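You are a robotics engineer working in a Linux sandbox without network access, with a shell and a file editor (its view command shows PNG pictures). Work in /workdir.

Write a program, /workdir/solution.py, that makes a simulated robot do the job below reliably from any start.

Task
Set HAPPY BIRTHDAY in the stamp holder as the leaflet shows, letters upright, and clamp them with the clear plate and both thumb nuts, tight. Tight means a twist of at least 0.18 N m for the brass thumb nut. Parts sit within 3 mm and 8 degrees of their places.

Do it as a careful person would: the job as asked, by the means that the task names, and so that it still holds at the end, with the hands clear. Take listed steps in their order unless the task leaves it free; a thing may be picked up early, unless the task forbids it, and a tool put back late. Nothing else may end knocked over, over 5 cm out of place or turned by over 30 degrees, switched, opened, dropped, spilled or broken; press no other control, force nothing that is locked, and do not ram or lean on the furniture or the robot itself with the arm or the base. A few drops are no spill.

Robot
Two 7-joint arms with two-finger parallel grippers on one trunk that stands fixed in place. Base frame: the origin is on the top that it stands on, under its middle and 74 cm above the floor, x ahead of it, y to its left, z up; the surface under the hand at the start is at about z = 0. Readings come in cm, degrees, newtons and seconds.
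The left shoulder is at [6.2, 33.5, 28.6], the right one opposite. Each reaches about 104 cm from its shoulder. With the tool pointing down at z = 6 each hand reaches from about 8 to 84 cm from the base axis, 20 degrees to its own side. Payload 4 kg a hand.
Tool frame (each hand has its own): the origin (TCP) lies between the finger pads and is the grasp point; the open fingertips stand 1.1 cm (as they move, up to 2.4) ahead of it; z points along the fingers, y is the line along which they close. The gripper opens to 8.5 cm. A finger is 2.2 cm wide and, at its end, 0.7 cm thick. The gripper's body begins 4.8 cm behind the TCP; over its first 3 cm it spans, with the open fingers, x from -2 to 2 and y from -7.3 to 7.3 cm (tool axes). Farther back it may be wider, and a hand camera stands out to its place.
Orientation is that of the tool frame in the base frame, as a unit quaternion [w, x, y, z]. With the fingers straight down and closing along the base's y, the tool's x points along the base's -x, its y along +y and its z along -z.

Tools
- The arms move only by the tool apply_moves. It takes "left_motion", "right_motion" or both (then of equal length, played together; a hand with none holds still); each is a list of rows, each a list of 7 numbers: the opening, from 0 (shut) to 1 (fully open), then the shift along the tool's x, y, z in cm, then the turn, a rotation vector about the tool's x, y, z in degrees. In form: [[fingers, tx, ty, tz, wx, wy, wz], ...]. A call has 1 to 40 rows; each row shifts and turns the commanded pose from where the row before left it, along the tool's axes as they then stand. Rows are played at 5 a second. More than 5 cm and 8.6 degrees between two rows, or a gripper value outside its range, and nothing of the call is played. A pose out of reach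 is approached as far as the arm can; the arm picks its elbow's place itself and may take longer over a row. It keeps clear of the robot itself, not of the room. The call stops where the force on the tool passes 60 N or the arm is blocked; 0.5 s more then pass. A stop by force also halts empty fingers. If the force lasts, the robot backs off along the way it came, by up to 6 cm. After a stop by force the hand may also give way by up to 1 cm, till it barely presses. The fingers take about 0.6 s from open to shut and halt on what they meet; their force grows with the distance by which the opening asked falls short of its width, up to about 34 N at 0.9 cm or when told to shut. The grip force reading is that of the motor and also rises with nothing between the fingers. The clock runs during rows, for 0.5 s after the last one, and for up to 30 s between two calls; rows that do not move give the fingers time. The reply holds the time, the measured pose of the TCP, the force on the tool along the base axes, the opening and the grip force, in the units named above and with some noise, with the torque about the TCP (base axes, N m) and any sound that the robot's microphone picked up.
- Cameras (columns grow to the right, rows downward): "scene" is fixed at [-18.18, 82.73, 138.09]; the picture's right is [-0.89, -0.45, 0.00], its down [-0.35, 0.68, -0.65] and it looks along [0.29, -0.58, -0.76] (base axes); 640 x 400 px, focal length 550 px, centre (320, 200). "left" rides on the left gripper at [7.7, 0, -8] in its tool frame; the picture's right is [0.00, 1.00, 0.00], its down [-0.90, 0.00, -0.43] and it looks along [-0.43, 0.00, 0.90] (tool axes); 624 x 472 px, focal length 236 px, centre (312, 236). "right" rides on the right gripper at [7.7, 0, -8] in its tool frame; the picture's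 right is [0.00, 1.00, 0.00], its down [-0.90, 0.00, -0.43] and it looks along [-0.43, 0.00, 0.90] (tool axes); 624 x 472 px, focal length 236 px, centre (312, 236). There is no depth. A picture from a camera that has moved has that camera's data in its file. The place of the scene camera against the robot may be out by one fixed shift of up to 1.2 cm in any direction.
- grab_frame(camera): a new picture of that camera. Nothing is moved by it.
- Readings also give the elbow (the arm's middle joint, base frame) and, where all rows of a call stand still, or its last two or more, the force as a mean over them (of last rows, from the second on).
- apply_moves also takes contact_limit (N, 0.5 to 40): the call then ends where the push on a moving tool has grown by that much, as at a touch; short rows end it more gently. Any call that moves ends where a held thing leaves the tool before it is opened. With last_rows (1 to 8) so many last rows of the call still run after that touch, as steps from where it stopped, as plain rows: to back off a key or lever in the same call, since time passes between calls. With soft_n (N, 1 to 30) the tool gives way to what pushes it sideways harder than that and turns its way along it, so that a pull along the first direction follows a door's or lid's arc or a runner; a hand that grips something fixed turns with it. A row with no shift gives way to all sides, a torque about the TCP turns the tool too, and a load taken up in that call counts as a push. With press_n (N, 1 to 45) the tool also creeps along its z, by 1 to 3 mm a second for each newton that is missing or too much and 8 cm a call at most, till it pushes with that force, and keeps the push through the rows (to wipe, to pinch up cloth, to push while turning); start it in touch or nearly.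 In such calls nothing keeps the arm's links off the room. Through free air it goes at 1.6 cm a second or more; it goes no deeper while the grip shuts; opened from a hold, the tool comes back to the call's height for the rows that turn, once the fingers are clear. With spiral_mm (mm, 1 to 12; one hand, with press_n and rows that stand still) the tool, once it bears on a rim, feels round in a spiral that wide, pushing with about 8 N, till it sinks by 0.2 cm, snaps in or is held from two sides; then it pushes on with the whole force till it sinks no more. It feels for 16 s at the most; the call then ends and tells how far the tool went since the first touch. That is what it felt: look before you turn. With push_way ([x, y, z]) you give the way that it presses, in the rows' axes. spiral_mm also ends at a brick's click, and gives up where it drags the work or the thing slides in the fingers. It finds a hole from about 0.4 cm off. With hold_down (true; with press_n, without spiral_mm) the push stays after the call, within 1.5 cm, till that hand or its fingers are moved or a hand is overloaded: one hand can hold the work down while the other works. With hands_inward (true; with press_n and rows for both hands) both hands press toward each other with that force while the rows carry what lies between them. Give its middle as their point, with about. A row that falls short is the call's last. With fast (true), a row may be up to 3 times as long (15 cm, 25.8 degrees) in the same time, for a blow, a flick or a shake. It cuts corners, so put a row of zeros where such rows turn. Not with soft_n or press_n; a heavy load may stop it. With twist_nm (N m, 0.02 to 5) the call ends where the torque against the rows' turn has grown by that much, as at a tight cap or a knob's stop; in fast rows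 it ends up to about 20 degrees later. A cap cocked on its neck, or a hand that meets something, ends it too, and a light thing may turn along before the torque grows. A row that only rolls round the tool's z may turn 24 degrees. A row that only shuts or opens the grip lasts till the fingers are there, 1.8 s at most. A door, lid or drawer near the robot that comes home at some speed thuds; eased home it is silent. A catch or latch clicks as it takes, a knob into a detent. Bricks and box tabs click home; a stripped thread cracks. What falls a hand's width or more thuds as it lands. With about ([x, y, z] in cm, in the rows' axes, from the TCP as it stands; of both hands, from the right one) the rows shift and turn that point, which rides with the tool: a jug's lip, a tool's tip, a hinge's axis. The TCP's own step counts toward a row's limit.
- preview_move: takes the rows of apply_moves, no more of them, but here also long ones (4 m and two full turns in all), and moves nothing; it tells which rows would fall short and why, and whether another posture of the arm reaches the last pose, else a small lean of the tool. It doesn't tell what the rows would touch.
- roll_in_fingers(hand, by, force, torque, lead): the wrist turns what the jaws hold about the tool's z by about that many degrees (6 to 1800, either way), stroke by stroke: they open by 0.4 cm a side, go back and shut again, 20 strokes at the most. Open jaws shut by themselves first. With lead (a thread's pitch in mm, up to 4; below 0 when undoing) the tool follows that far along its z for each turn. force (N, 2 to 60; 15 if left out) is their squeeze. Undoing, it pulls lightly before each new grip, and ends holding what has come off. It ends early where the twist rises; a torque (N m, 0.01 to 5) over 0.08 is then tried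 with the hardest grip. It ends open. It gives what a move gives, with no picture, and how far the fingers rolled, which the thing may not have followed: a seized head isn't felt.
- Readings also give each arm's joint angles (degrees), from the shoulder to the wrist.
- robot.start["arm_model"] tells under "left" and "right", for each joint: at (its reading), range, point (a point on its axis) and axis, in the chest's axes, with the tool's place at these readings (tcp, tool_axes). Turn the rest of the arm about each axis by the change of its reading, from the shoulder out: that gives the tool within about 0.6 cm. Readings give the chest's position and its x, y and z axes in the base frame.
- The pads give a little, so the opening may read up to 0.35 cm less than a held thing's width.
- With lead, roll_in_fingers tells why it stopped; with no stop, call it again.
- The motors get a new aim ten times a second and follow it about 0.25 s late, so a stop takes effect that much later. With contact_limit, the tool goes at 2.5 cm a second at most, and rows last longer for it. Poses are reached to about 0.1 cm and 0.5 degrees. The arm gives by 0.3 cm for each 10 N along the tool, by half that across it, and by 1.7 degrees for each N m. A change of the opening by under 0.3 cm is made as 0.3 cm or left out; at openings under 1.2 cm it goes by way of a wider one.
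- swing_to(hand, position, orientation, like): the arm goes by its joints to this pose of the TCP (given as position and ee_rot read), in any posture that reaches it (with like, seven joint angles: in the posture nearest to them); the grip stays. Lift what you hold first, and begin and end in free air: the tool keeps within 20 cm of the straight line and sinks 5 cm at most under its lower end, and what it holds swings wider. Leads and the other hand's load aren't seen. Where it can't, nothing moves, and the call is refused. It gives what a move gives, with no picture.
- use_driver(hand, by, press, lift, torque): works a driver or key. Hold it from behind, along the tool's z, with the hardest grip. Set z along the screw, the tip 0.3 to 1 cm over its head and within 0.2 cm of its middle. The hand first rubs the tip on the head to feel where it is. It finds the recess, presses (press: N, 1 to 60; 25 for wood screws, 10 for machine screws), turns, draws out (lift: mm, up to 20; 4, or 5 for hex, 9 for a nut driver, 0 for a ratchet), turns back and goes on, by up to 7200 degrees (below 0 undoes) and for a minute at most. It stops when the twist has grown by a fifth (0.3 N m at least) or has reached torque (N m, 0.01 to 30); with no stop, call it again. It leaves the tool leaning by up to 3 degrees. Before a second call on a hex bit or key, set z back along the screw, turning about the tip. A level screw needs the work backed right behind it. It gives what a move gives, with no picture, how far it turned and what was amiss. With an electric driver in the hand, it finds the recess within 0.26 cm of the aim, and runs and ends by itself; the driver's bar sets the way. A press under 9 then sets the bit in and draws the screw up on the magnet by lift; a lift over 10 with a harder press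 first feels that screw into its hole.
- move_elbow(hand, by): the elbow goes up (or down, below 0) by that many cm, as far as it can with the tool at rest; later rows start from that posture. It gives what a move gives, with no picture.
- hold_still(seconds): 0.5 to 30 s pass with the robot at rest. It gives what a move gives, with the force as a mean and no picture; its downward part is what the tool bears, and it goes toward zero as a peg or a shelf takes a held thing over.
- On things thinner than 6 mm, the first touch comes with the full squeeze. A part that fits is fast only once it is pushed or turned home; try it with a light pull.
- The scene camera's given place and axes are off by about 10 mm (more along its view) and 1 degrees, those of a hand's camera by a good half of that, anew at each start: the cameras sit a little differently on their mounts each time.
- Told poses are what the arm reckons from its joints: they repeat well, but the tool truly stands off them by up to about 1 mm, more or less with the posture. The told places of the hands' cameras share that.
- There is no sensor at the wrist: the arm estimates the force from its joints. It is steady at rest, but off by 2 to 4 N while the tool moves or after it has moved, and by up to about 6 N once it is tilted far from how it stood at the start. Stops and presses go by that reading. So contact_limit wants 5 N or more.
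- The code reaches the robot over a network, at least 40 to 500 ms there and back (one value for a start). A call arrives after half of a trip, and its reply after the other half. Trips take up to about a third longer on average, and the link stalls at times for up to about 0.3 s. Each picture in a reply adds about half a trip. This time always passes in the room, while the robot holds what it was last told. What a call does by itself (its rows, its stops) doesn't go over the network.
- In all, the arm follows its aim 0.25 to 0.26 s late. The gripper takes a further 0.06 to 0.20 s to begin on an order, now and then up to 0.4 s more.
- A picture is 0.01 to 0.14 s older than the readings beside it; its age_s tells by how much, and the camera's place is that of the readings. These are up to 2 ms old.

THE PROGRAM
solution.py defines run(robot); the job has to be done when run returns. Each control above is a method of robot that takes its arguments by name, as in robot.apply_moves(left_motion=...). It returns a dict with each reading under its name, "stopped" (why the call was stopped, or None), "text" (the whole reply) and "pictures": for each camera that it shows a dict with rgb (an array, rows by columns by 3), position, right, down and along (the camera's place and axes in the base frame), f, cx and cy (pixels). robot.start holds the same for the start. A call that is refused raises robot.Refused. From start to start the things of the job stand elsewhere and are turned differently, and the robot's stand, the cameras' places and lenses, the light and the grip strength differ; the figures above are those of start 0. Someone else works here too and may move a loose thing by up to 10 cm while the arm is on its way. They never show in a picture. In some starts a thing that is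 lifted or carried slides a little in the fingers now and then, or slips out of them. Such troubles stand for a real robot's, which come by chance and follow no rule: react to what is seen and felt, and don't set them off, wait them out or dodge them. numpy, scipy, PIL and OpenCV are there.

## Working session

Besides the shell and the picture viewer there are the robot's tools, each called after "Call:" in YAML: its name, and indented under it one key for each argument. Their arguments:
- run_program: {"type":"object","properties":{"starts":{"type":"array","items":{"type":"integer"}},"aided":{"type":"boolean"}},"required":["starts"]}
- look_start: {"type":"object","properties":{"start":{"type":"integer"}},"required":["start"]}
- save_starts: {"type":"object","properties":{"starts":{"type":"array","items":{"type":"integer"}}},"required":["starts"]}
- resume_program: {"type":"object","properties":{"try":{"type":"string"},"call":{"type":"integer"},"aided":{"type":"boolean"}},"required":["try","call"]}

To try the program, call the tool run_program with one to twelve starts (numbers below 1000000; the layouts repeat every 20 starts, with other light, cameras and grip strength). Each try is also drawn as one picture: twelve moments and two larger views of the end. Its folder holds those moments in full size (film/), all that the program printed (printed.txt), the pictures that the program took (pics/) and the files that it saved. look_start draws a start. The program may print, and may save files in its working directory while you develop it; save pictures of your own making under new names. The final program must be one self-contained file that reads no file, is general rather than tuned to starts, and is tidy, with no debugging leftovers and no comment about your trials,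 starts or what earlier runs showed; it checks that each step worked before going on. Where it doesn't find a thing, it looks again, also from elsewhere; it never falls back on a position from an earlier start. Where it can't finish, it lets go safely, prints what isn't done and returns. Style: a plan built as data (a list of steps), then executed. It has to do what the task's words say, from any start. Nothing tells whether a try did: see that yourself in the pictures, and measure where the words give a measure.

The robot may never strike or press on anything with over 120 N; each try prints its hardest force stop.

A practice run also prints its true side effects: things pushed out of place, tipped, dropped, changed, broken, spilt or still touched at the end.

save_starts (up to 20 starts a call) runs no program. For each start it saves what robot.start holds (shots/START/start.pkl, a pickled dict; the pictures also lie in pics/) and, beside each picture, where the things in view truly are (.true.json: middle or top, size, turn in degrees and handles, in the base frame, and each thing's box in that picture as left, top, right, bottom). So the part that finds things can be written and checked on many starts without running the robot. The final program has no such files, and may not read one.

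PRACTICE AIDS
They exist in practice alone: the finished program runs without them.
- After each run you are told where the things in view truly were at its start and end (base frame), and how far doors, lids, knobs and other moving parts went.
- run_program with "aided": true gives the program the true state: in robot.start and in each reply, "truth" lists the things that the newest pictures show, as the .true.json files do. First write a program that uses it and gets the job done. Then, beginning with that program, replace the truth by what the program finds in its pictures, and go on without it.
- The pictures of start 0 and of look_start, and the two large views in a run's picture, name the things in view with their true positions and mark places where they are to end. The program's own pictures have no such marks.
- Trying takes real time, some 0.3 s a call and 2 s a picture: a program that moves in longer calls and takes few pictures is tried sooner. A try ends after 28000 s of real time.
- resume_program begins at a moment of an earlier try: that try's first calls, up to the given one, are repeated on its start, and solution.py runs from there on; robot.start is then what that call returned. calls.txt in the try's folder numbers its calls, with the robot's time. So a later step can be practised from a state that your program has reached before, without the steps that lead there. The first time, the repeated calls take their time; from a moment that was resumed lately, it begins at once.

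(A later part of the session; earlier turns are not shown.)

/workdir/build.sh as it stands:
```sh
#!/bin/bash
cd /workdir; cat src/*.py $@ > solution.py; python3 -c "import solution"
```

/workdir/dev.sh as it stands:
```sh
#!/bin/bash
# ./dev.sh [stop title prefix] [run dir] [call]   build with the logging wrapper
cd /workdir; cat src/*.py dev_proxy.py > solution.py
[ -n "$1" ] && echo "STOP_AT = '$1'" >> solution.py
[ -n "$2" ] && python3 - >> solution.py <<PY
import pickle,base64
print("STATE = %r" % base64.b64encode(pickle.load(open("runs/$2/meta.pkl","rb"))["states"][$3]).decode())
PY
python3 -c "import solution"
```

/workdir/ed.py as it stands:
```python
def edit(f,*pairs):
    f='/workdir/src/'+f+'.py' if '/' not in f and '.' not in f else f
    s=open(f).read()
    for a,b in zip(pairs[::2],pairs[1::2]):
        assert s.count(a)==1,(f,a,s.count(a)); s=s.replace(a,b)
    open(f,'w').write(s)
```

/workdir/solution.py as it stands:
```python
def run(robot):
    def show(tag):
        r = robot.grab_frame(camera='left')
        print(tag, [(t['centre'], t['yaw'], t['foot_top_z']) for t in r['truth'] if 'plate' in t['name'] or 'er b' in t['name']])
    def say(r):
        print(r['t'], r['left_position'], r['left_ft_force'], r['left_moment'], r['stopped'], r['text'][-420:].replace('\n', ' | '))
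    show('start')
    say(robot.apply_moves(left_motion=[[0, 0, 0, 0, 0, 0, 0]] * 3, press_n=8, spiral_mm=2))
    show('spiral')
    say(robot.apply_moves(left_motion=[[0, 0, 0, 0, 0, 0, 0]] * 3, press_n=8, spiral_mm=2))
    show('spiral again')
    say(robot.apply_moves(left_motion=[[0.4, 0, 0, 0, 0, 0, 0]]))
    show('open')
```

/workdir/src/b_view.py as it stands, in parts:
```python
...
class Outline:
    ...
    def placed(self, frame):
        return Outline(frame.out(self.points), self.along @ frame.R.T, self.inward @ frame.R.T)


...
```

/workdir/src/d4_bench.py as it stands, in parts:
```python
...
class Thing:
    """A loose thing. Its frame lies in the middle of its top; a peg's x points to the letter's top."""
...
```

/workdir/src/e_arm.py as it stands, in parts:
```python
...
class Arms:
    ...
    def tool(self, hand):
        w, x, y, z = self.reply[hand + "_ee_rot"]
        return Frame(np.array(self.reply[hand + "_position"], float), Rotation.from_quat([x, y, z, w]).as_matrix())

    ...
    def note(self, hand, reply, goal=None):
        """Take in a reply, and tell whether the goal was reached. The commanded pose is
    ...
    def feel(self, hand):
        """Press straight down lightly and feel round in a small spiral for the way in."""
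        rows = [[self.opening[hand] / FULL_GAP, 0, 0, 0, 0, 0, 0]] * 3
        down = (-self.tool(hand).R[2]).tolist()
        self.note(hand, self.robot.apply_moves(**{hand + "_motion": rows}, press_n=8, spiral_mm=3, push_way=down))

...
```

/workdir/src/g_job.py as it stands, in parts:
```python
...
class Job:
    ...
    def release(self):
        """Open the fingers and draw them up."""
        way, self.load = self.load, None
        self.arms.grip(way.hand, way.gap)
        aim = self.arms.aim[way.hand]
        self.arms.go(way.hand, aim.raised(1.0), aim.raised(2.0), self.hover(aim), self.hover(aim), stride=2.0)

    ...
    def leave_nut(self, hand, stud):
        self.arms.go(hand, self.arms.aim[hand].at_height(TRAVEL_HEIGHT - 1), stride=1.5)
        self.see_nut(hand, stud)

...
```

```bash
cd /workdir && grep -h "rose to the torque" runs/019_start30{00,01,03,06,11,17,19}/log.txt | wc -l; cat > /tmp/e.py <<'E'
import sys; sys.path.insert(0,'/workdir')
from ed import edit
edit('e_arm', """    def feel(self, hand):
        \"\"\"Press straight down lightly and feel round in a small spiral for the way in.\"\"\"
        rows = [[self.opening[hand] / FULL_GAP, 0, 0, 0, 0, 0, 0]] * 3
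        down = (-self.tool(hand).R[2]).tolist()
        self.note(hand, self.robot.apply_moves(**{hand + "_motion": rows}, press_n=8, spiral_mm=3, push_way=down))
""", """    def feel(self, hand, width):
        \"\"\"Press straight down lightly and feel round in a spiral of some width for the way in.\"\"\"
        rows = {hand + "_motion": [[self.opening[hand] / FULL_GAP, 0, 0, 0, 0, 0, 0]] * 3}
        down = (-self.tool(hand).R[2]).tolist()
        self.note(hand, self.robot.apply_moves(**rows, press_n=8, spiral_mm=10 * width, push_way=down))
""")
edit('g_job', "self.arms.feel(hand)", "self.arms.feel(hand, 0.3)",
"""        self.bench.placed[PLATE] = Thing(PLATE, goal)
        self.release()
""", """        self.arms.feel(way.hand, 0.2)              # off centre, the plate can hang on the studs just over the pegs
        self.bench.placed[PLATE] = Thing(PLATE, goal)
        self.release()
""",
"""        self.leave_nut(hand, stud)
        if self.turns[stud] < NUT_TURNS - 1.5:""", """        self.leave_nut(hand, stud)
        if self.turns[stud] < NUT_TURNS - 1.0:""",
"""bears.\"\"\"
        if self.turns[stud] < NUT_TURNS - 1.5:""", """bears.\"\"\"
        if self.turns[stud] < NUT_TURNS - 1.0:""",
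"""        rounds = [(12.0, (2, 12, 22, 32, 41), -90.0), (18.0, (44, 33, 22, 11, 0), 90.0), (2.0, (0, 11, 22, 33, 44), 0.0)]
""", """        rounds = [(12, (2, 12, 22, 32, 41), -90), (18, (44, 33, 22, 11, 0), 90), (2, (0, 11, 22, 33, 44), 0)]
""",
"""            for forth, aside in ((0, 0), (-4, 0), (0, 5), (0, -5), (-4, 5), (-4, -5), (-8, 0), (-12, 0), (0, 9), (0, -9)):
""", """            for forth, aside in shifts:
""",
"""        yaws = outward + SIDE[hand] * np.array([-80, 0, 80])
""", """        yaws = outward + SIDE[hand] * np.array([-80, 0, 80])
        shifts = ((0, 0), (-4, 0), (0, 5), (0, -5), (-4, 5), (-4, -5), (-8, 0), (-12, 0), (0, 9), (0, -9))
""")
E
python3 /tmp/e.py; ./build.sh; awk 'length>120{print FILENAME":"FNR": "length}' src/*.py; python3 -m pyflakes solution.py 2>&1 | head; cat src/d1_labels.py src/d3_fallen.py
```

```text
0
python3.13: No module named pyflakes


# ---------------------------------------------------------------- the pegs' labels

# The letters' strokes in mm from the label's middle, as (right, up); E, K and N are spare pegs.
STROKE_WIDTH, LETTER_HEIGHT = 2.1, 11.2
STEM, RIGHT_STEM = [(-1.7, -5.6), (-1.7, 5.6)], [(1.7, -5.6), (1.7, 5.6)]
GLYPHS = {
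    "A": [[(-1.95, -5.6), (-0.85, 5.6), (0.85, 5.6), (1.95, -5.6)], [(-1.6, -2.9), (1.6, -2.9)]],
    "B": [STEM, [(-1.7, 4.9), (0.9, 4.7), (1.5, 3.8), (1.5, 1.9), (0.7, 0.6), (-1.7, 0.5)],
          [(0.7, 0.6), (1.7, -0.9), (1.7, -3.5), (0.9, -4.7), (-1.7, -4.8)]],
    "D": [STEM, [(-1.7, 4.9), (0.9, 4.7), (1.6, 3.5), (1.6, -3.6), (0.9, -4.7), (-1.7, -4.9)]],
    "E": [[(1.2, 4.6), (-1.2, 4.6), (-1.2, -4.6), (1.3, -4.6)], [(-1.2, -5.6), (-1.2, 5.6)], [(-1.2, 0.1), (1.1, 0.1)]],
    "H": [STEM, RIGHT_STEM, [(-1.7, 0.4), (1.7, 0.4)]],
    "I": [[(0.0, -5.6), (0.0, 5.6)]],
    "K": [STEM, [(1.7, 5.6), (0.3, 0.3), (1.9, -5.6)]],
    "N": [STEM, RIGHT_STEM, [(-1.7, 5.6), (1.7, -5.6)]],
    "P": [STEM, [(-1.7, 4.9), (0.7, 4.7), (1.5, 3.4), (1.5, 1.0), (0.9, -0.1), (-1.7, -0.2)]],
    "R": [STEM, [(-1.7, 4.7), (0.9, 4.7), (1.5, 3.8), (1.5, 1.6), (0.6, 0.5), (-1.7, 0.6)],
          [(0.6, 0.5), (1.5, -0.9), (1.5, -5.6)]],
    "T": [[(0.0, -5.6), (0.0, 5.6)], [(-1.5, 4.6), (1.5, 4.6)]],
    "Y": [[(-1.8, 5.6), (0.0, -1.6), (1.8, 5.6)], [(0.0, -1.6), (0.0, -5.6)]]}
LETTERS = "".join(GLYPHS)
LABEL_STEP = 0.05
LABEL_MISFIT, KNOWN_MISFIT, HELD_MISFIT = 0.32, 0.42, 0.62
LABEL_GRID = np.stack(np.meshgrid(np.arange(13, -14, -1), np.arange(11, -12, -1), [0], indexing="ij"),
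                      -1)[:, :, 0] * LABEL_STEP


def draw_glyph(letter, blur):
    """The ink of a letter on the label's grid."""
    ink = np.zeros((200, 200), np.uint8)
    for stroke in GLYPHS[letter]:
        points = np.round((99.5 + np.multiply(stroke, (10, -10))) * 16).astype(np.int32)
        cv2.polylines(ink, [points], False, 255, round(STROKE_WIDTH * 10) - 1, cv2.LINE_AA, shift=4)
    ink[np.abs(np.arange(200) - 99.5) > LETTER_HEIGHT * 5] = 0
    return sample(cv2.GaussianBlur(ink / 255.0, (0, 0), blur * 100), 99.5 - LABEL_GRID[..., 1::-1] * 100)


@functools.lru_cache(maxsize=None)
def label_models(blur):
    """For each letter, the ways in which a picture of its label may vary: ink, paper and shading,
    sharpness, and small shifts and turns. Gives these and their least squares inverses."""
    x, y = LABEL_GRID[..., 0], LABEL_GRID[..., 1]
    models = []
    for letter in LETTERS:
        ink = draw_glyph(letter, blur)
        dx, dy = np.gradient(ink, -LABEL_STEP)
        models.append([-ink, np.ones_like(x), dx, dy, x * dy - y * dx, x, y, ink - draw_glyph(letter, blur * 1.4)])
    models = np.array(models).reshape(len(LETTERS), 8, -1).transpose(0, 2, 1)
    return models, np.linalg.pinv(models)


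def read_label(view, frame):
    """Fit every letter, either way up, to a label that lies about at the frame.
    Gives the best letter, its frame and how ill it fits."""
    blur = np.clip(0.62 * view.eye.into(frame.p)[2] / view.focal, 0.02, 0.1)
    models, inverses = label_models(round(float(blur), 2))
    grid = (LABEL_GRID[..., 0] + 1j * LABEL_GRID[..., 1]).ravel()
    centre = np.zeros((2, len(LETTERS), 1), complex)
    top = centre + np.array([1, -1])[:, None, None]
    for _ in range(7):
        flat = centre + top * grid
        values = sample(view.grey, view.project(frame.out(np.stack([flat.real, flat.imag, 0 * flat.real], -1))))
        fit = inverses @ values[..., None]
        ink = np.maximum(fit[:, :, 0], 1.0)
        centre += top * (np.clip(fit[:, :, 2] / ink, -0.1, 0.1) + 1j * np.clip(fit[:, :, 3] / ink, -0.1, 0.1))
        top = top * np.exp(1j * np.clip(fit[:, :, 4] / ink, -0.15, 0.15))
    limits = np.array([9, 9, 0, 0, 0, 0.15, 0.15, 2.0])[:, None] * ink[..., None]
    fit = np.clip(fit, -limits, limits)
    misfit = (values - (models @ fit)[..., 0]).std(-1) / np.maximum(values.std(-1), 1.0)
    misfit[(ink[..., 0] < 0.45 * fit[:, :, 1, 0]) | (np.abs(centre[..., 0]) > 0.5)] = 1.0
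    best = np.unravel_index(misfit.argmin(), misfit.shape)
    centre, top = centre[best][0], top[best][0]
    return LETTERS[best[1]], frame @ level([centre.real, centre.imag, 0], np.degrees(np.angle(top))), misfit[best]


def stands_out(view, frame):
    """Whether a square of a label's size is paler there than what lies around it."""
    along = np.linspace(-0.4, 0.4, 5)
    sides = [[(s * far, t, 0) if axis else (t, s * far, 0) for t in along]
             for far, axis in ((0.52, 0), (0.97, 0), (0.97, 1)) for s in (1, -1)]
    blue = sample(view.rgb[..., 2], view.project(frame.out(sides))).mean(1)
    return blue[2:].min() < 0.62 * blue[:2].min() and blue[2:].mean() < 0.85 * blue[:2].min()


def spot_labels(view, bench):
    """The letters and frames of the labels of all standing pegs."""
    scale, half = 8, (21.0, 21.0)
    plane = level([*view.eye.p[:2], bench.board + PEG_SIZE[2]])
    flat, seen = view.patch(view.rgb.mean(2), plane, half, scale)
    ticks = (5 - np.arange(11)) / scale
    grid = np.stack(np.meshgrid(ticks, ticks, indexing="ij"), -1)
    yaws, scores = np.arange(0, 180, 15.0), []
    for yaw in yaws:
        along, across = np.abs(grid @ turn("z", yaw)[:2, :2]).transpose(2, 0, 1)
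        bar = np.clip((0.6 - along) * 6, 0, 1) * np.clip((0.33 - across) * 4, 0, 1)
        paper = (np.maximum(along, across) < 0.7) * (1 - bar)
        light, dark = (cv2.filter2D(flat, -1, (k / k.sum()).astype(np.float32)) for k in (paper, bar))
        margin = (np.maximum(along, across) < 0.66) & (across > 0.45)
        margins = cv2.erode(flat, margin.astype(np.uint8), borderType=cv2.BORDER_REPLICATE)
        scores.append((np.minimum(light, 1.25 * margins) - dark) / (light + 15))
    best = np.max(scores, 0) * cv2.erode(seen.astype(np.float32), np.ones((9, 9)))
    found = []
    for row, column in peaks(best, 0.17, 9):
        p = plane.out([half[0] - (row + 0.5) / scale, half[1] - (column + 0.5) / scale, 0])
        frame = level(view.hit(view.project(p), bench.floor(p) + PEG_SIZE[2]),
                      yaws[np.argmax([score[row, column] for score in scores])])
        if view.faces(frame.p) and stands_out(view, frame):
            letter, frame, misfit = read_label(view, frame)
            if misfit < LABEL_MISFIT:
                found.append((letter, frame))
    return found


# ---------------------------------------------------------------- pegs that have fallen over

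def peg_parts(frame):
    """A peg's wooden body and its rubber letter; the frame lies in the middle of the label."""
    length = PEG_SIZE[2] - RUBBER_SIZE[2]
    return (Box.at(frame, (0, 0, -length / 2), (*PEG_SIZE[:2], length)),
            Box.at(frame, (0, 0, -length - RUBBER_SIZE[2] / 2), RUBBER_SIZE))


def lying(middle, heading, rise=0.0, roll=0.0):
    """The frame of a peg whose label points along the heading and rises by so many degrees."""
    R = Rotation.from_euler("ZYZ", [heading, 90 - rise, roll], degrees=True).as_matrix()
    return Frame(middle + R[:, 2] * PEG_SIZE[2] / 2, R)


def middle_of(peg):
    return peg.out([0, 0, -PEG_SIZE[2] / 2])


def stray_colours(view, bench):
    """Two images, from -1 to 1: where wood and where red rubber shows that no known thing accounts for."""
    mat = bench.holder.out([(x, y, BOARD_HEIGHT - HOLDER_TOP) for x in range(-9, 22, 2) for y in range(-39, 40, 2)])
    known = bench.coloured()
    mat = view.project(mat[view.sees(mat, known)])
    free = view.open_field() & ~view.cover(known, 0.18) & (len(mat) > 8)
    warm, red = (image - (np.percentile(lookup(image, mat), 40) if len(mat) else 0)
                 for image in (ratio(view, 0, 2), ratio(view, 0, 1)))
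    red = np.clip((red - 0.35 * warm - 0.2) / 0.1, 0, 1)
    return np.clip((warm - 0.31) / 0.1, -1, 1 - 1.5 * red) * free, red * free


def spot_fallen(views, bench):
    """The places where several pictures agree on a stray piece of wood."""
    rays = []
    for k, view in enumerate(views):
        wood = cv2.morphologyEx((stray_colours(view, bench)[0] > 0.3).astype(np.uint8), cv2.MORPH_OPEN, np.ones((5, 5)))
        _, _, stats, centres = cv2.connectedComponentsWithStats(wood)
        for area, centre in zip(stats[1:, cv2.CC_STAT_AREA], centres[1:]):
            p = view.hit(centre, 2.0)
            if view.fineness(p) > 5 and 1.5 < area / view.fineness(p) ** 2 < 18:
                rays.append((k, (view.eye.p, view.rays(centre))))
    places = []
    for (k, a), (m, b) in itertools.combinations(rays, 2):
        p, miss = meet([a, b], 2.0)
        if k != m and angle_between(a[1], b[1]) > 10 and miss < 0.5 and -0.5 < p[2] < 5.0 and bench.within_reach(p):
            places.append(p)
    found = []
    while places:
        near = np.linalg.norm(np.array(places)[:, None] - places, axis=2) < 1.5
        group = near[near.sum(1).argmax()]
        found.append(np.median(np.array(places)[group], 0))
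        places = [p for p in places if np.linalg.norm(p - found[-1]) > 2.5]
    return found


class Shadow:
    """The stray colours of one picture around a place, against which a peg's outline is tried."""

    def __init__(self, view, bench, place):
        self.view, self.eye = view, view.eye
        scale = view.focal / max(self.eye.into(place)[2], 5.0)
        self.size = int(9 * scale)
        self.corner = np.round(view.project(place) - self.size / 2)
        hidden = view.cover([box for box in bench.slabs() if box.hides(self.eye.p, place - 0.5 * UP)])
        cut = np.float32([[1, 0, -self.corner[0]], [0, 1, -self.corner[1]]])
        self.wood, self.red = (cv2.warpAffine((image * ~hidden / scale ** 2).astype(np.float32), cut, (self.size,) * 2)
                               for image in stray_colours(view, bench))

    def fill(self, points):
        mask = np.zeros((self.size,) * 2, np.uint8)
        pixels = np.round((self.view.project(points, self.eye) - self.corner) * 8).astype(np.int32)
        return cv2.fillConvexPoly(mask, cv2.convexHull(pixels), 255, cv2.LINE_AA, 3).astype(np.float32) / 255

    def masks(self, peg):
        body, rubber = (box.corners(-0.06) for box in peg_parts(peg))
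        wood, red = self.fill(body), self.fill(rubber)
        if peg.into(self.eye.p)[2] > 0:
            return wood - self.fill(body[1::2]), red * (1 - wood)
        return wood * (1 - red), red

    def score(self, peg):
        wood, red = self.masks(peg)
        return np.vdot(wood, self.wood) + 2 * np.vdot(red, self.red)

    def agreement(self, peg):
        """How much of the outline is wood, from -1 to 1, and over how many square cm that is seen."""
        wood = self.masks(peg)[0]
        area = np.vdot(wood, np.abs(self.wood))
        return np.vdot(wood, self.wood) / max(area, 1e-3), area


def fit_fallen(views, bench, place):
    """The frame of the peg that lies or leans at about the place, or None."""
    shadows = [Shadow(view, bench, place) for view in views if view.sees(place[None])[0]]
    if len(shadows) < 2:
        return None

    def pose(x):
        return lying(x[:3], *(20 * x[3:]))

    def misfit(x):
        return 0.05 * x[5] ** 2 - np.mean([shadow.score(pose(x)) for shadow in shadows])

    def polish(x, free):
        steps = np.eye(6)[free]
        y = minimize(lambda y: misfit(x + y @ steps), np.zeros(len(free)), method="Nelder-Mead", options=dict(
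            initial_simplex=0.4 * np.eye(len(free) + 1)[:, 1:], xatol=0.02, fatol=0.003, maxfev=350)).x
        return x + y @ steps

    starts = [np.r_[place - 0.3 * UP, heading / 20, rise / 20, 0] for heading in range(0, 180, 15)
              for rise in (-35, 0, 35)]
    x = polish(min(starts, key=misfit), [0, 1, 2, 3, 4])
    other_end = np.r_[x[:3] + pose(x).R[:, 2] * RUBBER_SIZE[2], x[3] + 9, -x[4], 0]
    x = min((polish(start, [0, 1, 2, 3, 4, 5]) for start in (x, other_end)), key=misfit)
    flat = np.r_[x[:2], bench.floor(x[:3], slots=False) + PEG_SIZE[0] / 2, x[3], 0, 0]
    if abs(x[2] - flat[2]) < 0.45 and abs(20 * x[4]) < 12:
        x = polish(flat, [0, 1, 3])
    checks = [shadow.agreement(pose(x)) for shadow in shadows]
    clear = [share for share, area in checks if area > 2.0]
    return pose(x) if len(clear) >= 2 and min(clear) > 0.55 else None
```

```bash
cd /workdir && ./dev.sh && cat dev_twist.py && cat dev_twist.py >> solution.py && python3 -c "import solution"
```

```text
def nut_yaw(self, hand, y):
    T = [t for t in self.arms.robot.grab_frame(camera=hand)['truth'] if 'nut' in t['name']]
    return min(T, key=lambda t: abs(t['centre'][1] - y))['yaw'] if T else 0
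_wring = Arms.wring
def wring(self, hand, angle):
    y = self.aim[hand].p[1]; job = self.robot.job
    y0, n0 = nut_yaw(job, hand, y), self.robot.n
    twist = _wring(self, hand, angle)
    print('%s%d:%.2f@%d' % (hand[0], self.robot.n - n0, twist, (y0 - nut_yaw(job, hand, y) + 30) % 360 - 30), end=' ')
    return twist
Arms.wring = wring
```

Call:
run_program:
  starts: [4002,4004,4005,4007,4008,4010,4012,4013,4014,4015,4016,4018]
  aided: true

```text
start 4002: the program ran to its end; ended at 1099 s after 522 calls; force stops 0; side effects: none; picture: runs/021_start4002/film.png
truly, at the start (base frame, cm): letter h peg middle [38.2, 20.1, 3.5], turned 157.0 degrees; letter a peg middle [40.8, -23.7, 3.5], turned 170.0 degrees; letter p peg middle [27.5, 20.0, 3.7], turned -90.0 degrees; letter p peg middle [30.4, -35.9, 3.5], turned -72.0 degrees; letter y peg middle [30.3, 38.6, 3.5], turned 10.0 degrees; letter b peg middle [29.8, -15.4, 3.5], turned 94.0 degrees; letter i peg middle [47.4, 28.7, 3.5], turned 163.0 degrees; letter r peg middle [45.2, -14.3, 3.5], turned -21.0 degrees; letter t peg middle [32.9, -0.4, 3.5], turned -70.0 degrees; letter h peg middle [46.6, -25.9, 3.5], turned 42.0 degrees; letter d peg middle [42.5, 26.2, 3.5], turned -115.0 degrees; letter a peg middle [31.3, 19.9, 3.5], turned -144.0 degrees; letter y peg middle [32.8, -4.0, 3.5], turned 69.0 degrees; clamp plate middle [38.5, 3.0, 4.0], turned -90.0 degrees; brass thumb nut middle [45.3, 15.4, 2.4], turned -151.0 degrees; brass thumb nut middle [44.5, -7.4, 2.4], turned 162.0 degrees
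truly, at the end (base frame, cm): letter h peg middle [29.0, 6.9, 3.6], turned -91.0 degrees; letter a peg middle [29.0, 4.9, 3.6], turned -91.0 degrees; letter p peg middle [29.0, 2.9, 3.6], turned -91.0 degrees; letter p peg middle [28.9, 1.0, 3.6], turned -91.0 degrees; letter y peg middle [28.9, -1.1, 3.6], turned -91.0 degrees; letter b peg middle [25.3, 10.0, 3.6], turned -91.0 degrees; letter i peg middle [25.3, 8.1, 3.6], turned 89.0 degrees; letter r peg middle [25.2, 6.1, 3.6], turned -91.0 degrees; letter t peg middle [25.2, 4.1, 3.6], turned -91.0 degrees; letter h peg middle [25.2, 2.0, 3.6], turned -91.0 degrees; letter a peg middle [25.0, -2.0, 3.6], turned -91.0 degrees; letter y peg middle [25.0, -4.0, 3.6], turned -91.0 degrees; clamp plate middle [27.0, 2.9, 7.2], turned -91.0 degrees; brass thumb nut middle [27.2, 12.8, 6.9], turned 109.0 degrees; brass thumb nut middle [26.8, -6.8, 6.9], turned 130.0 degrees; letter n peg middle [27.5, -27.8, 3.7], turned -90.0 degrees
[227] set letter 12, A: the A is no longer where it was seen
l26:0.00@158 l10:0.65@5 l26:0.00@95 l11:0.63@6 l10:0.76@1 l11:0.60@5 done, t=1099 cpu=29

start 4004: the program ran to its end; ended at 961 s after 496 calls; force stops 0; side effects: none; picture: runs/021_start4004/film.png
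truly, at the start (base frame, cm): letter h peg middle [25.7, 16.8, 3.5], turned 95.0 degrees; letter a peg middle [42.6, -25.9, 3.5], turned 94.0 degrees; letter p peg middle [27.6, 11.8, 3.5], turned -68.0 degrees; letter p peg middle [34.1, -26.9, 3.5], turned -136.0 degrees; letter y peg middle [22.0, 32.8, 3.5], turned 54.0 degrees; letter b peg middle [28.5, -16.1, 3.5], turned 89.0 degrees; letter i peg middle [32.9, 37.0, 3.5], turned 171.0 degrees; letter r peg middle [32.0, -19.8, 3.5], turned 178.0 degrees; letter t peg middle [38.0, 11.7, 3.5], turned -44.0 degrees; letter h peg middle [38.3, -37.0, 3.5], turned -161.0 degrees; letter d peg middle [25.4, 30.3, 3.5], turned -70.0 degrees; letter a peg middle [28.3, 5.3, 3.5], turned 105.0 degrees; letter y peg middle [39.0, -13.3, 3.5], turned 36.0 degrees; clamp plate middle [33.5, -2.0, 4.0], turned -90.0 degrees; brass thumb nut middle [33.5, 16.0, 2.4], turned 75.0 degrees; brass thumb nut middle [40.4, -8.1, 2.4], turned -97.0 degrees
truly, at the end (base frame, cm): letter h peg middle [20.1, -2.9, 3.6], turned -90.0 degrees; letter a peg middle [24.0, 0.0, 3.6], turned -90.0 degrees; letter p peg middle [24.0, -4.0, 3.6], turned -90.0 degrees; letter p peg middle [24.0, -2.0, 3.6], turned -90.0 degrees; letter y peg middle [20.1, -9.0, 3.6], turned -90.0 degrees; letter b peg middle [20.2, 5.1, 3.6], turned -90.0 degrees; letter i peg middle [20.2, 3.1, 3.6], turned 90.0 degrees; letter r peg middle [20.1, 1.1, 3.6], turned -90.0 degrees; letter t peg middle [20.1, -0.9, 3.6], turned -90.0 degrees; letter h peg middle [24.0, 2.0, 3.6], turned -90.0 degrees; letter d peg middle [20.1, -4.9, 3.6], turned -90.0 degrees; letter a peg middle [20.1, -7.0, 3.6], turned -90.0 degrees; letter y peg middle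 [24.0, -6.0, 3.6], turned -90.0 degrees; clamp plate middle [22.0, -2.1, 7.2], turned -90.0 degrees; brass thumb nut middle [22.0, -11.8, 7.0], turned 123.0 degrees; brass thumb nut middle [22.1, 7.8, 6.9], turned 143.0 degrees
r26:0.00@174 r16:0.44@34 l25:0.20@10 l11:0.26@4 r11:0.48@2 l10:0.39@1 done, t=961 cpu=25

start 4005: the program ran to its end; ended at 290 s after 201 calls; force stops 0; side effects: none; picture: runs/021_start4005/film.png
truly, at the start (base frame, cm): letter h peg middle [41.1, 27.7, 3.5], turned -149.0 degrees; letter a peg middle [49.9, -16.6, 2.0], turned -179.0 degrees; letter p peg middle [43.8, 10.1, 3.5], turned -127.0 degrees; letter p peg middle [26.3, -27.8, 3.5], turned -121.0 degrees; letter y peg middle [37.6, 40.7, 3.5], turned 158.0 degrees; letter b peg middle [46.2, -1.1, 3.5], turned -128.0 degrees; letter i peg middle [40.9, 38.8, 3.5], turned -33.0 degrees; letter r peg middle [33.7, -5.5, 3.5], turned -54.0 degrees; letter t peg middle [26.1, 21.7, 3.5], turned 8.0 degrees; letter h peg middle [40.8, -16.1, 3.5], turned 25.0 degrees; letter d peg middle [43.7, 33.6, 3.5], turned -151.0 degrees; letter a peg middle [44.4, 13.6, 3.5], turned 156.0 degrees; letter y peg middle [27.5, -9.0, 3.7], turned -90.0 degrees; clamp plate middle [38.5, 8.0, 4.0], turned -90.0 degrees; brass thumb nut middle [46.9, 24.6, 2.4], turned -167.0 degrees; brass thumb nut middle [46.8, -12.4, 2.4], turned -154.0 degrees
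truly, at the end (base frame, cm): letter h peg middle [25.2, 7.0, 3.6], turned -90.0 degrees; letter a peg middle [49.9, -16.6, 2.0], turned -179.0 degrees; letter p peg middle [28.9, 8.0, 3.6], turned -90.0 degrees; letter p peg middle [29.0, 6.0, 3.6], turned -90.0 degrees; letter y peg middle [37.6, 40.7, 3.5], turned 158.0 degrees; letter b peg middle [25.2, 15.0, 3.6], turned -89.0 degrees; letter i peg middle [25.2, 13.1, 3.6], turned -90.0 degrees; letter r peg middle [25.1, 11.1, 3.6], turned -91.0 degrees; letter t peg middle [25.2, 9.1, 3.6], turned -90.0 degrees; letter h peg middle [28.9, 12.1, 3.6], turned -90.0 degrees; letter d peg middle [25.2, 5.1, 3.6], turned -90.0 degrees; letter a peg middle [28.9, 10.1, 3.6], turned -90.0 degrees; letter y peg middle [28.9, 4.0, 3.6], turned -90.0 degrees; clamp plate middle [38.5, 8.0, 4.0], turned -90.0 degrees; brass thumb nut middle [46.9, 24.6, 2.4], turned -167.0 degrees; brass thumb nut middle [46.8, -12.4, 2.4], turned -154.0 degrees
[201] set letter 12, A: there was no room to grasp the A
[201] set letter 12, A: there was no room to grasp the A
[201] set letter 12, A: there was no room to grasp the A
[201] set letter 12, A: there was no room to grasp the A
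[201] set letter 12, A: there was no room to grasp the A
[201] set letter 12, A: there was no room to grasp the A
[201] set letter 12, A: there was no room to grasp the A
[201] set letter 12, A: there was no room to grasp the A
Not done: set letter 12, A

start 4007: the program ran to its end; ended at 968 s after 504 calls; force stops 0; side effects: none; picture: runs/021_start4007/film.png
truly, at the start (base frame, cm): letter h peg middle [40.9, 17.2, 3.5], turned -80.0 degrees; letter a peg middle [26.7, -26.2, 3.5], turned -173.0 degrees; letter p peg middle [33.3, 13.2, 3.5], turned -26.0 degrees; letter p peg middle [25.4, -38.4, 3.5], turned 30.0 degrees; letter y peg middle [40.1, 25.9, 3.5], turned -95.0 degrees; letter b peg middle [26.1, -22.5, 3.5], turned -117.0 degrees; letter i peg middle [22.7, 35.9, 3.5], turned -96.0 degrees; letter r peg middle [24.5, -16.2, 3.5], turned -32.0 degrees; letter t peg middle [27.7, 11.6, 3.5], turned 48.0 degrees; letter h peg middle [43.6, -25.4, 3.5], turned -170.0 degrees; letter d peg middle [26.1, 37.3, 3.5], turned -91.0 degrees; letter a peg middle [28.0, -9.7, 3.5], turned -12.0 degrees; letter y peg middle [32.8, -19.4, 3.5], turned 19.0 degrees; clamp plate middle [33.5, -2.0, 4.0], turned -90.0 degrees; brass thumb nut middle [41.8, 0.6, 2.4], turned 125.0 degrees; brass thumb nut middle [39.7, -11.9, 2.4], turned 34.0 degrees
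truly, at the end (base frame, cm): letter h peg middle [24.0, 2.0, 3.6], turned -91.0 degrees; letter a peg middle [20.0, -7.0, 3.6], turned -91.0 degrees; letter p peg middle [23.9, -2.0, 3.6], turned -91.0 degrees; letter p peg middle [23.9, -4.1, 3.6], turned -91.0 degrees; letter y peg middle [23.9, -6.1, 3.6], turned -91.0 degrees; letter b peg middle [20.2, 5.1, 3.6], turned -91.0 degrees; letter i peg middle [20.2, 3.1, 3.6], turned 89.0 degrees; letter r peg middle [20.1, 1.1, 3.6], turned -91.0 degrees; letter t peg middle [20.1, -0.9, 3.6], turned -91.0 degrees; letter h peg middle [20.0, -2.9, 3.6], turned -91.0 degrees; letter d peg middle [20.0, -5.0, 3.6], turned -91.0 degrees; letter a peg middle [24.0, 0.0, 3.6], turned -91.0 degrees; letter y peg middle [19.9, -9.0, 3.6], turned -91.0 degrees; clamp plate middle [21.9, -1.9, 7.2], turned -91.0 degrees; brass thumb nut middle [22.1, 7.8, 6.9], turned 36.0 degrees; brass thumb nut middle [21.8, -11.8, 6.9], turned 19.0 degrees
r26:0.00@147 r10:0.48@3 l22:0.34@71 r11:0.51@1 l12:0.54@3 done, t=968 cpu=27

start 4008: the program ran to its end; ended at 1005 s after 561 calls; force stops 0; side effects: none; picture: runs/021_start4008/film.png
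truly, at the start (base frame, cm): letter h peg middle [38.6, 24.4, 3.5], turned 81.0 degrees; letter a peg middle [26.6, -33.3, 3.5], turned -80.0 degrees; letter p peg middle [34.5, 20.4, 3.5], turned -138.0 degrees; letter p peg middle [33.2, -24.9, 3.5], turned -95.0 degrees; letter y peg middle [32.7, 27.1, 3.5], turned 36.0 degrees; letter b peg middle [28.0, -10.7, 3.5], turned 160.0 degrees; letter i peg middle [31.7, 36.6, 3.5], turned 94.0 degrees; letter r peg middle [41.4, 4.3, 3.5], turned 82.0 degrees; letter t peg middle [39.2, 17.2, 3.5], turned -54.0 degrees; letter h peg middle [35.2, -28.5, 3.5], turned -81.0 degrees; letter d peg middle [37.8, 37.3, 3.5], turned 107.0 degrees; letter a peg middle [29.5, 20.0, 3.7], turned -90.0 degrees; letter y peg middle [40.3, -14.8, 3.5], turned 3.0 degrees; clamp plate middle [33.5, 3.0, 4.0], turned -90.0 degrees; brass thumb nut middle [41.9, 9.6, 2.4], turned 135.0 degrees; brass thumb nut middle [36.5, -16.0, 2.4], turned -90.0 degrees
truly, at the end (base frame, cm): letter h peg middle [20.0, 2.1, 3.6], turned -90.0 degrees; letter a peg middle [20.0, -2.0, 3.6], turned -90.0 degrees; letter p peg middle [23.9, 3.0, 3.6], turned -90.0 degrees; letter p peg middle [23.9, 1.0, 3.6], turned -90.0 degrees; letter y peg middle [23.9, -1.0, 3.6], turned -90.0 degrees; letter t peg middle [20.0, 4.1, 3.6], turned -90.0 degrees; letter h peg middle [23.9, 7.1, 3.6], turned -90.0 degrees; letter d peg middle [20.0, 0.1, 3.6], turned -90.0 degrees; letter a peg middle [23.9, 5.1, 3.6], turned -90.0 degrees; letter y peg middle [20.0, -4.0, 3.6], turned -90.0 degrees; clamp plate middle [21.9, 3.0, 7.2], turned -90.0 degrees; brass thumb nut middle [22.0, 12.8, 6.9], turned -1.0 degrees; brass thumb nut middle [21.9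, -6.8, 7.0], turned -37.0 degrees; letter n peg middle [22.5, -27.8, 3.7], turned -90.0 degrees; letter k peg middle [29.5, -18.6, 3.7], turned -90.0 degrees; letter e peg middle [22.5, 29.2, 3.7], turned -90.0 degrees
r26:0.00@176 r11:0.16@4 r21:0.35@6 l26:0.00@7 l25:0.32@5 r11:0.24@1 r16:0.29@3 l13:0.24@2 l20:0.40@3 done, t=1005 cpu=25

start 4010: the program ran to its end; ended at 954 s after 462 calls; force stops 0; side effects: none; picture: runs/021_start4010/film.png
truly, at the start (base frame, cm): letter h peg middle [45.9, 15.3, 3.5], turned -160.0 degrees; letter a peg middle [45.6, -20.5, 3.5], turned 67.0 degrees; letter p peg middle [31.4, 18.1, 3.5], turned 84.0 degrees; letter p peg middle [37.9, -31.0, 3.5], turned 154.0 degrees; letter y peg middle [47.8, 19.2, 3.5], turned -171.0 degrees; letter b peg middle [27.5, -14.0, 3.7], turned -177.0 degrees; letter i peg middle [48.5, 30.2, 3.5], turned 45.0 degrees; letter r peg middle [41.5, -17.6, 3.5], turned 177.0 degrees; letter t peg middle [38.0, 17.9, 3.5], turned 159.0 degrees; letter h peg middle [25.7, -30.8, 3.5], turned 55.0 degrees; letter d peg middle [38.1, 29.7, 3.5], turned 134.0 degrees; letter a peg middle [45.7, -8.3, 3.5], turned -63.0 degrees; letter y peg middle [38.5, -13.6, 3.5], turned 156.0 degrees; clamp plate middle [38.5, 3.0, 4.0], turned -90.0 degrees; brass thumb nut middle [46.8, -0.6, 2.4], turned -119.0 degrees; brass thumb nut middle [45.6, 5.6, 2.4], turned -31.0 degrees
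truly, at the end (base frame, cm): letter h peg middle [29.0, 7.1, 3.6], turned -90.0 degrees; letter a peg middle [25.1, -2.0, 3.6], turned -91.0 degrees; letter p peg middle [29.0, 1.0, 3.6], turned -91.0 degrees; letter p peg middle [29.0, 3.1, 3.6], turned -90.0 degrees; letter y peg middle [25.0, -4.0, 3.6], turned -90.0 degrees; letter b peg middle [25.2, 10.1, 3.6], turned -90.0 degrees; letter i peg middle [25.2, 8.1, 3.6], turned 90.0 degrees; letter r peg middle [25.2, 6.1, 3.6], turned -90.0 degrees; letter t peg middle [25.1, 4.1, 3.6], turned -90.0 degrees; letter h peg middle [25.2, 2.1, 3.6], turned -90.0 degrees; letter d peg middle [25.1, 0.1, 3.6], turned -90.0 degrees; letter a peg middle [29.0, 5.1, 3.6], turned -90.0 degrees; letter y peg middle [28.9, -1.0, 3.6], turned -91.0 degrees; clamp plate middle [27.0, 3.0, 7.2], turned -90.0 degrees; brass thumb nut middle [27.1, 12.9, 6.9], turned 150.0 degrees; brass thumb nut middle [27.0, -6.7, 6.9], turned -55.0 degrees
l26:0.00@145 l10:0.49@3 l23:0.66@83 l10:0.68@1 l11:0.60@4 done, t=954 cpu=25

start 4012: the program ran to its end; ended at 1012 s after 454 calls; force stops 0; side effects: none; picture: runs/021_start4012/film.png
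truly, at the start (base frame, cm): letter h peg middle [50.8, 18.0, 3.5], turned 69.0 degrees; letter a peg middle [47.1, -36.0, 3.5], turned -101.0 degrees; letter p peg middle [40.8, 11.4, 3.5], turned -169.0 degrees; letter p peg middle [52.8, -5.9, 3.5], turned 121.0 degrees; letter y peg middle [44.1, 33.1, 3.5], turned 41.0 degrees; letter b peg middle [42.8, -23.1, 3.5], turned 110.0 degrees; letter i peg middle [45.4, 20.2, 3.5], turned 91.0 degrees; letter r peg middle [49.4, -2.6, 3.5], turned 3.0 degrees; letter t peg middle [38.2, -2.2, 3.5], turned -160.0 degrees; letter h peg middle [44.4, -28.6, 3.5], turned 172.0 degrees; letter d peg middle [31.2, 36.3, 3.5], turned -96.0 degrees; letter a peg middle [49.2, 14.6, 3.5], turned -28.0 degrees; letter y peg middle [48.7, -12.6, 3.5], turned 65.0 degrees; clamp plate middle [43.5, -2.0, 4.0], turned -90.0 degrees; brass thumb nut middle [49.8, 6.9, 2.4], turned -171.0 degrees; brass thumb nut middle [49.7, -21.6, 2.4], turned -63.0 degrees
truly, at the end (base frame, cm): letter h peg middle [34.0, 2.0, 3.6], turned -91.0 degrees; letter a peg middle [34.0, 0.1, 3.6], turned -91.0 degrees; letter p peg middle [33.9, -4.1, 3.6], turned -91.0 degrees; letter p peg middle [33.9, -2.0, 3.6], turned -91.0 degrees; letter y peg middle [33.9, -6.1, 3.6], turned -91.0 degrees; letter b peg middle [30.2, 5.1, 3.6], turned -91.0 degrees; letter i peg middle [30.2, 3.1, 3.6], turned 89.0 degrees; letter r peg middle [30.1, 1.1, 3.6], turned -91.0 degrees; letter t peg middle [30.1, -0.9, 3.6], turned -91.0 degrees; letter h peg middle [30.0, -2.9, 3.6], turned -91.0 degrees; letter d peg middle [30.0, -4.9, 3.6], turned -91.0 degrees; letter a peg middle [30.0, -7.0, 3.6], turned -91.0 degrees; letter y peg middle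 [29.9, -9.0, 3.6], turned -91.0 degrees; clamp plate middle [32.0, -2.1, 7.2], turned -91.0 degrees; brass thumb nut middle [32.1, 7.8, 6.9], turned 102.0 degrees; brass thumb nut middle [31.8, -11.8, 6.9], turned -77.0 degrees
l26:0.00@148 l11:0.54@4 r25:0.43@70 l11:0.58@1 r11:0.46@5 done, t=1012 cpu=22

start 4013: the program ran to its end; ended at 1098 s after 470 calls; force stops 0; side effects: none; picture: runs/021_start4013/film.png
truly, at the start (base frame, cm): letter h peg middle [33.7, 18.2, 3.5], turned 18.0 degrees; letter a peg middle [24.2, -32.0, 3.5], turned -170.0 degrees; letter p peg middle [22.5, 20.0, 3.7], turned -90.0 degrees; letter p peg middle [34.1, -27.6, 3.5], turned 64.0 degrees; letter y peg middle [30.0, 42.7, 3.5], turned 15.0 degrees; letter b peg middle [41.6, -2.5, 3.5], turned -123.0 degrees; letter i peg middle [22.2, 37.2, 3.5], turned 170.0 degrees; letter r peg middle [41.9, -12.1, 3.5], turned 174.0 degrees; letter t peg middle [26.0, 18.5, 3.5], turned 2.0 degrees; letter h peg middle [37.8, -23.3, 3.5], turned -121.0 degrees; letter d peg middle [35.5, 39.9, 3.5], turned -154.0 degrees; letter a peg middle [39.7, 24.8, 3.5], turned 110.0 degrees; letter y peg middle [22.5, -14.0, 3.7], turned -90.0 degrees; clamp plate middle [33.5, 3.0, 4.0], turned -90.0 degrees; brass thumb nut middle [41.7, 9.0, 2.4], turned -115.0 degrees; brass thumb nut middle [40.4, 2.5, 2.4], turned 172.0 degrees
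truly, at the end (base frame, cm): letter h peg middle [20.0, 2.1, 3.6], turned -91.0 degrees; letter a peg middle [19.9, -2.0, 3.6], turned -91.0 degrees; letter p peg middle [23.9, 0.9, 3.6], turned -91.0 degrees; letter p peg middle [23.9, 3.0, 3.6], turned -91.0 degrees; letter y peg middle [19.9, -4.0, 3.6], turned -91.0 degrees; letter b peg middle [20.2, 10.1, 3.6], turned -91.0 degrees; letter i peg middle [20.2, 8.1, 3.6], turned -91.0 degrees; letter r peg middle [20.1, 6.1, 3.6], turned -91.0 degrees; letter t peg middle [20.1, 4.1, 3.6], turned -91.0 degrees; letter h peg middle [24.0, 7.0, 3.6], turned -91.0 degrees; letter d peg middle [20.0, 0.0, 3.6], turned -91.0 degrees; letter a peg middle [24.0, 5.0, 3.6], turned -91.0 degrees; letter y peg middle [23.9, -1.1, 3.6], turned -91.0 degrees; clamp plate middle [22.1, 2.9, 7.2], turned -91.0 degrees; brass thumb nut middle [22.2, 12.8, 6.9], turned 108.0 degrees; brass thumb nut middle [21.8, -6.8, 7.0], turned -143.0 degrees
r26:0.00@161 r14:0.71@26 l11:0.70@11 r12:0.84@3 l10:0.60@2 done, t=1098 cpu=25

start 4014: the program ran to its end; ended at 1023 s after 472 calls; force stops 0; side effects: none; picture: runs/021_start4014/film.png
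truly, at the start (base frame, cm): letter h peg middle [45.1, 15.1, 3.5], turned -154.0 degrees; letter a peg middle [41.9, -27.7, 3.5], turned 171.0 degrees; letter p peg middle [32.7, 13.3, 3.5], turned -178.0 degrees; letter p peg middle [41.9, -31.9, 3.5], turned 48.0 degrees; letter y peg middle [31.3, 42.6, 3.5], turned -9.0 degrees; letter b peg middle [30.0, -10.3, 3.5], turned -83.0 degrees; letter i peg middle [31.7, 32.8, 3.5], turned 37.0 degrees; letter r peg middle [43.2, -12.6, 3.5], turned 3.0 degrees; letter t peg middle [46.0, 19.2, 3.5], turned 69.0 degrees; letter h peg middle [30.2, -33.4, 3.5], turned 176.0 degrees; letter d peg middle [46.0, 26.1, 3.5], turned 24.0 degrees; letter a peg middle [31.3, 21.8, 3.5], turned 47.0 degrees; letter y peg middle [44.1, -6.1, 3.5], turned 17.0 degrees; clamp plate middle [38.5, 3.0, 4.0], turned -90.0 degrees; brass thumb nut middle [46.9, 7.2, 2.4], turned -91.0 degrees; brass thumb nut middle [30.8, -16.5, 2.4], turned 17.0 degrees
truly, at the end (base frame, cm): letter y peg middle [24.9, -4.0, 3.6], turned -91.0 degrees; letter b peg middle [25.3, 10.1, 3.6], turned -91.0 degrees; letter i peg middle [25.2, 8.1, 3.6], turned -91.0 degrees; letter r peg middle [25.1, 6.1, 3.6], turned -91.0 degrees; letter t peg middle [25.0, 4.1, 3.6], turned -91.0 degrees; letter h peg middle [25.0, 2.0, 3.6], turned -91.0 degrees; letter d peg middle [25.0, 0.0, 3.6], turned -91.0 degrees; letter a peg middle [24.9, -2.0, 3.6], turned -91.0 degrees; letter y peg middle [28.8, -1.1, 3.6], turned -91.0 degrees; clamp plate middle [27.0, 2.9, 7.2], turned -91.0 degrees; brass thumb nut middle [27.2, 12.8, 6.9], turned 172.0 degrees; brass thumb nut middle [26.8, -6.8, 6.9], turned 8.0 degrees; letter n peg middle [27.5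, -27.8, 3.7], turned -90.0 degrees; letter k peg middle [34.5, -18.6, 3.7], turned -90.0 degrees; address label middle [37.3, 79.0, 7.5], turned -90.0 degrees; letter stamp leaflet middle [61.4, 0.1, 13.3], turned -92.0 degrees
r26:0.00@157 r16:0.52@8 l25:0.50@59 r21:0.60@3 l15:0.45@9 done, t=1023 cpu=23

start 4015: the program ran to its end; ended at 1072 s after 493 calls; force stops 0; side effects: none; picture: runs/021_start4015/film.png
truly, at the start (base frame, cm): letter h peg middle [37.0, 12.2, 3.5], turned -155.0 degrees; letter a peg middle [36.6, -42.3, 3.5], turned 78.0 degrees; letter p peg middle [27.6, -20.9, 3.5], turned 150.0 degrees; letter p peg middle [42.2, -40.0, 3.5], turned -87.0 degrees; letter y peg middle [38.6, 15.8, 3.5], turned -169.0 degrees; letter b peg middle [44.1, -13.0, 3.5], turned 87.0 degrees; letter i peg middle [43.7, 27.0, 3.5], turned -64.0 degrees; letter r peg middle [37.4, -21.7, 3.5], turned 125.0 degrees; letter h peg middle [38.8, -38.5, 3.5], turned -66.0 degrees; letter d peg middle [28.2, 32.3, 3.5], turned 173.0 degrees; letter y peg middle [37.5, -25.9, 3.5], turned 67.0 degrees; clamp plate middle [38.5, -7.0, 4.0], turned -90.0 degrees; brass thumb nut middle [45.5, -6.2, 2.4], turned -66.0 degrees; brass thumb nut middle [44.1, -26.1, 2.4], turned -126.0 degrees; letter stamp leaflet middle [61.7, -10.0, 13.3], turned -90.0 degrees; letter n peg middle [27.5, -37.8, 3.7], turned -90.0 degrees
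truly, at the end (base frame, cm): letter h peg middle [29.0, -2.9, 3.6], turned -90.0 degrees; letter a peg middle [29.0, -4.9, 3.6], turned -90.0 degrees; letter p peg middle [29.0, -9.0, 3.6], turned -90.0 degrees; letter p peg middle [29.0, -7.0, 3.6], turned -90.0 degrees; letter y peg middle [25.1, -13.9, 3.6], turned -90.0 degrees; letter b peg middle [25.2, 0.1, 3.6], turned -90.0 degrees; letter i peg middle [25.1, -1.9, 3.6], turned -90.0 degrees; letter r peg middle [25.2, -3.9, 3.6], turned -90.0 degrees; letter t peg middle [25.1, -5.9, 3.6], turned -90.0 degrees; letter h peg middle [25.1, -7.9, 3.6], turned -90.0 degrees; letter d peg middle [25.1, -9.9, 3.6], turned -90.0 degrees; letter a peg middle [25.1, -12.0, 3.6], turned -90.0 degrees; letter y peg middle [28.9, -11.0, 3.6], turned -90.0 degrees; clamp plate middle [27.0, -7.0, 7.2], turned -91.0 degrees; brass thumb nut middle [27.1, 2.9, 6.9], turned -152.0 degrees; brass thumb nut middle [27.0, -16.7, 6.9], turned -137.0 degrees
r26:0.00@146 r11:0.50@4 r26:0.00@76 r26:0.00@10 r12:0.32@2 r11:0.66@1 r12:0.51@3 done, t=1072 cpu=23

start 4016: the program ran to its end; ended at 1108 s after 482 calls; force stops 0; side effects: none; picture: runs/021_start4016/film.png
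truly, at the start (base frame, cm): letter h peg middle [51.1, -1.1, 3.5], turned -165.0 degrees; letter a peg middle [48.6, -22.5, 3.5], turned 17.0 degrees; letter p peg middle [49.1, 12.2, 3.5], turned 97.0 degrees; letter p peg middle [52.7, -21.3, 3.5], turned 76.0 degrees; letter y peg middle [35.8, 36.2, 3.5], turned 35.0 degrees; letter b peg middle [32.5, -18.6, 3.7], turned -90.0 degrees; letter i peg middle [42.4, 26.0, 3.5], turned 5.0 degrees; letter r peg middle [43.6, -14.1, 3.5], turned -5.0 degrees; letter t peg middle [38.2, -2.8, 3.5], turned 22.0 degrees; letter h peg middle [32.2, -34.5, 3.5], turned -180.0 degrees; letter d peg middle [40.6, 37.4, 3.5], turned -16.0 degrees; letter a peg middle [35.1, 24.6, 3.5], turned 126.0 degrees; letter y peg middle [51.5, -6.6, 3.5], turned 160.0 degrees; clamp plate middle [43.5, 3.0, 4.0], turned -90.0 degrees; brass thumb nut middle [49.3, 19.3, 2.4], turned 89.0 degrees; brass thumb nut middle [49.2, -14.0, 2.4], turned 81.0 degrees
truly, at the end (base frame, cm): letter h peg middle [34.0, 7.0, 3.6], turned -91.0 degrees; letter a peg middle [30.0, -2.0, 3.6], turned -91.0 degrees; letter p peg middle [33.9, 1.0, 3.6], turned -91.0 degrees; letter p peg middle [33.9, 3.0, 3.6], turned -91.0 degrees; letter y peg middle [33.9, -1.0, 3.6], turned -91.0 degrees; letter b peg middle [30.2, 10.1, 3.6], turned -91.0 degrees; letter i peg middle [30.1, 8.1, 3.6], turned -91.0 degrees; letter r peg middle [30.1, 6.1, 3.6], turned -91.0 degrees; letter t peg middle [30.1, 4.0, 3.6], turned -91.0 degrees; letter h peg middle [30.1, 2.1, 3.6], turned -91.0 degrees; letter d peg middle [30.0, 0.0, 3.6], turned -91.0 degrees; letter a peg middle [34.0, 5.0, 3.6], turned -91.0 degrees; letter y peg middle [30.0,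 -4.0, 3.6], turned -91.0 degrees; clamp plate middle [32.0, 2.9, 7.2], turned -91.0 degrees; brass thumb nut middle [32.1, 12.8, 6.9], turned -7.0 degrees; brass thumb nut middle [31.9, -6.8, 6.9], turned 58.0 degrees
l26:0.00@147 l14:0.69@5 r26:0.00@73 r11:0.72@5 l10:0.70@1 r11:0.48@4 done, t=1108 cpu=26

start 4018: the program ran to its end; ended at 1041 s after 496 calls; force stops 0; side effects: none; picture: runs/021_start4018/film.png
truly, at the start (base frame, cm): letter h peg middle [33.1, 10.5, 3.5], turned 28.0 degrees; letter a peg middle [25.9, -32.5, 3.5], turned 106.0 degrees; letter p peg middle [30.0, 19.0, 3.5], turned -177.0 degrees; letter p peg middle [39.6, -22.2, 3.5], turned -175.0 degrees; letter y peg middle [41.4, 31.8, 3.5], turned -11.0 degrees; letter b peg middle [45.7, -7.3, 3.5], turned 137.0 degrees; letter i peg middle [31.5, 33.2, 3.5], turned -26.0 degrees; letter r peg middle [32.9, -2.2, 3.5], turned -157.0 degrees; letter t peg middle [33.2, 7.3, 3.5], turned 110.0 degrees; letter h peg middle [39.4, -30.3, 3.5], turned 15.0 degrees; letter d peg middle [30.9, 27.1, 3.5], turned -169.0 degrees; letter a peg middle [43.9, 16.2, 3.5], turned 101.0 degrees; letter y peg middle [40.9, -18.0, 3.5], turned 11.0 degrees; clamp plate middle [38.5, 3.0, 4.0], turned -90.0 degrees; brass thumb nut middle [46.5, 10.6, 2.4], turned -87.0 degrees; brass thumb nut middle [46.3, -17.1, 2.4], turned 158.0 degrees
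truly, at the end (base frame, cm): letter h peg middle [29.0, 7.0, 3.6], turned -91.0 degrees; letter a peg middle [25.1, -2.0, 3.6], turned -91.0 degrees; letter p peg middle [29.0, 0.9, 3.6], turned -91.0 degrees; letter p peg middle [29.0, 3.0, 3.6], turned -91.0 degrees; letter y peg middle [29.0, -1.1, 3.6], turned -91.0 degrees; letter b peg middle [25.2, 10.1, 3.6], turned -91.0 degrees; letter i peg middle [25.2, 8.1, 3.6], turned -91.0 degrees; letter r peg middle [25.2, 6.1, 3.6], turned -91.0 degrees; letter t peg middle [25.1, 4.1, 3.6], turned -91.0 degrees; letter h peg middle [25.1, 2.1, 3.6], turned -91.0 degrees; letter d peg middle [25.0, 0.0, 3.6], turned -91.0 degrees; letter a peg middle [29.0, 5.1, 3.6], turned -91.0 degrees; letter y peg middle [25.1, -4.0, 3.6], turned -91.0 degrees; clamp plate middle [27.0, 2.9, 7.2], turned -90.0 degrees; brass thumb nut middle [27.1, 12.8, 6.9], turned -167.0 degrees; brass thumb nut middle [26.9, -6.8, 6.9], turned 146.0 degrees
l26:0.00@148 l11:0.41@3 l26:0.00@79 l11:0.19@3 l14:0.63@4 l11:0.64@1 l11:0.55@3 done, t=1040 cpu=25
```

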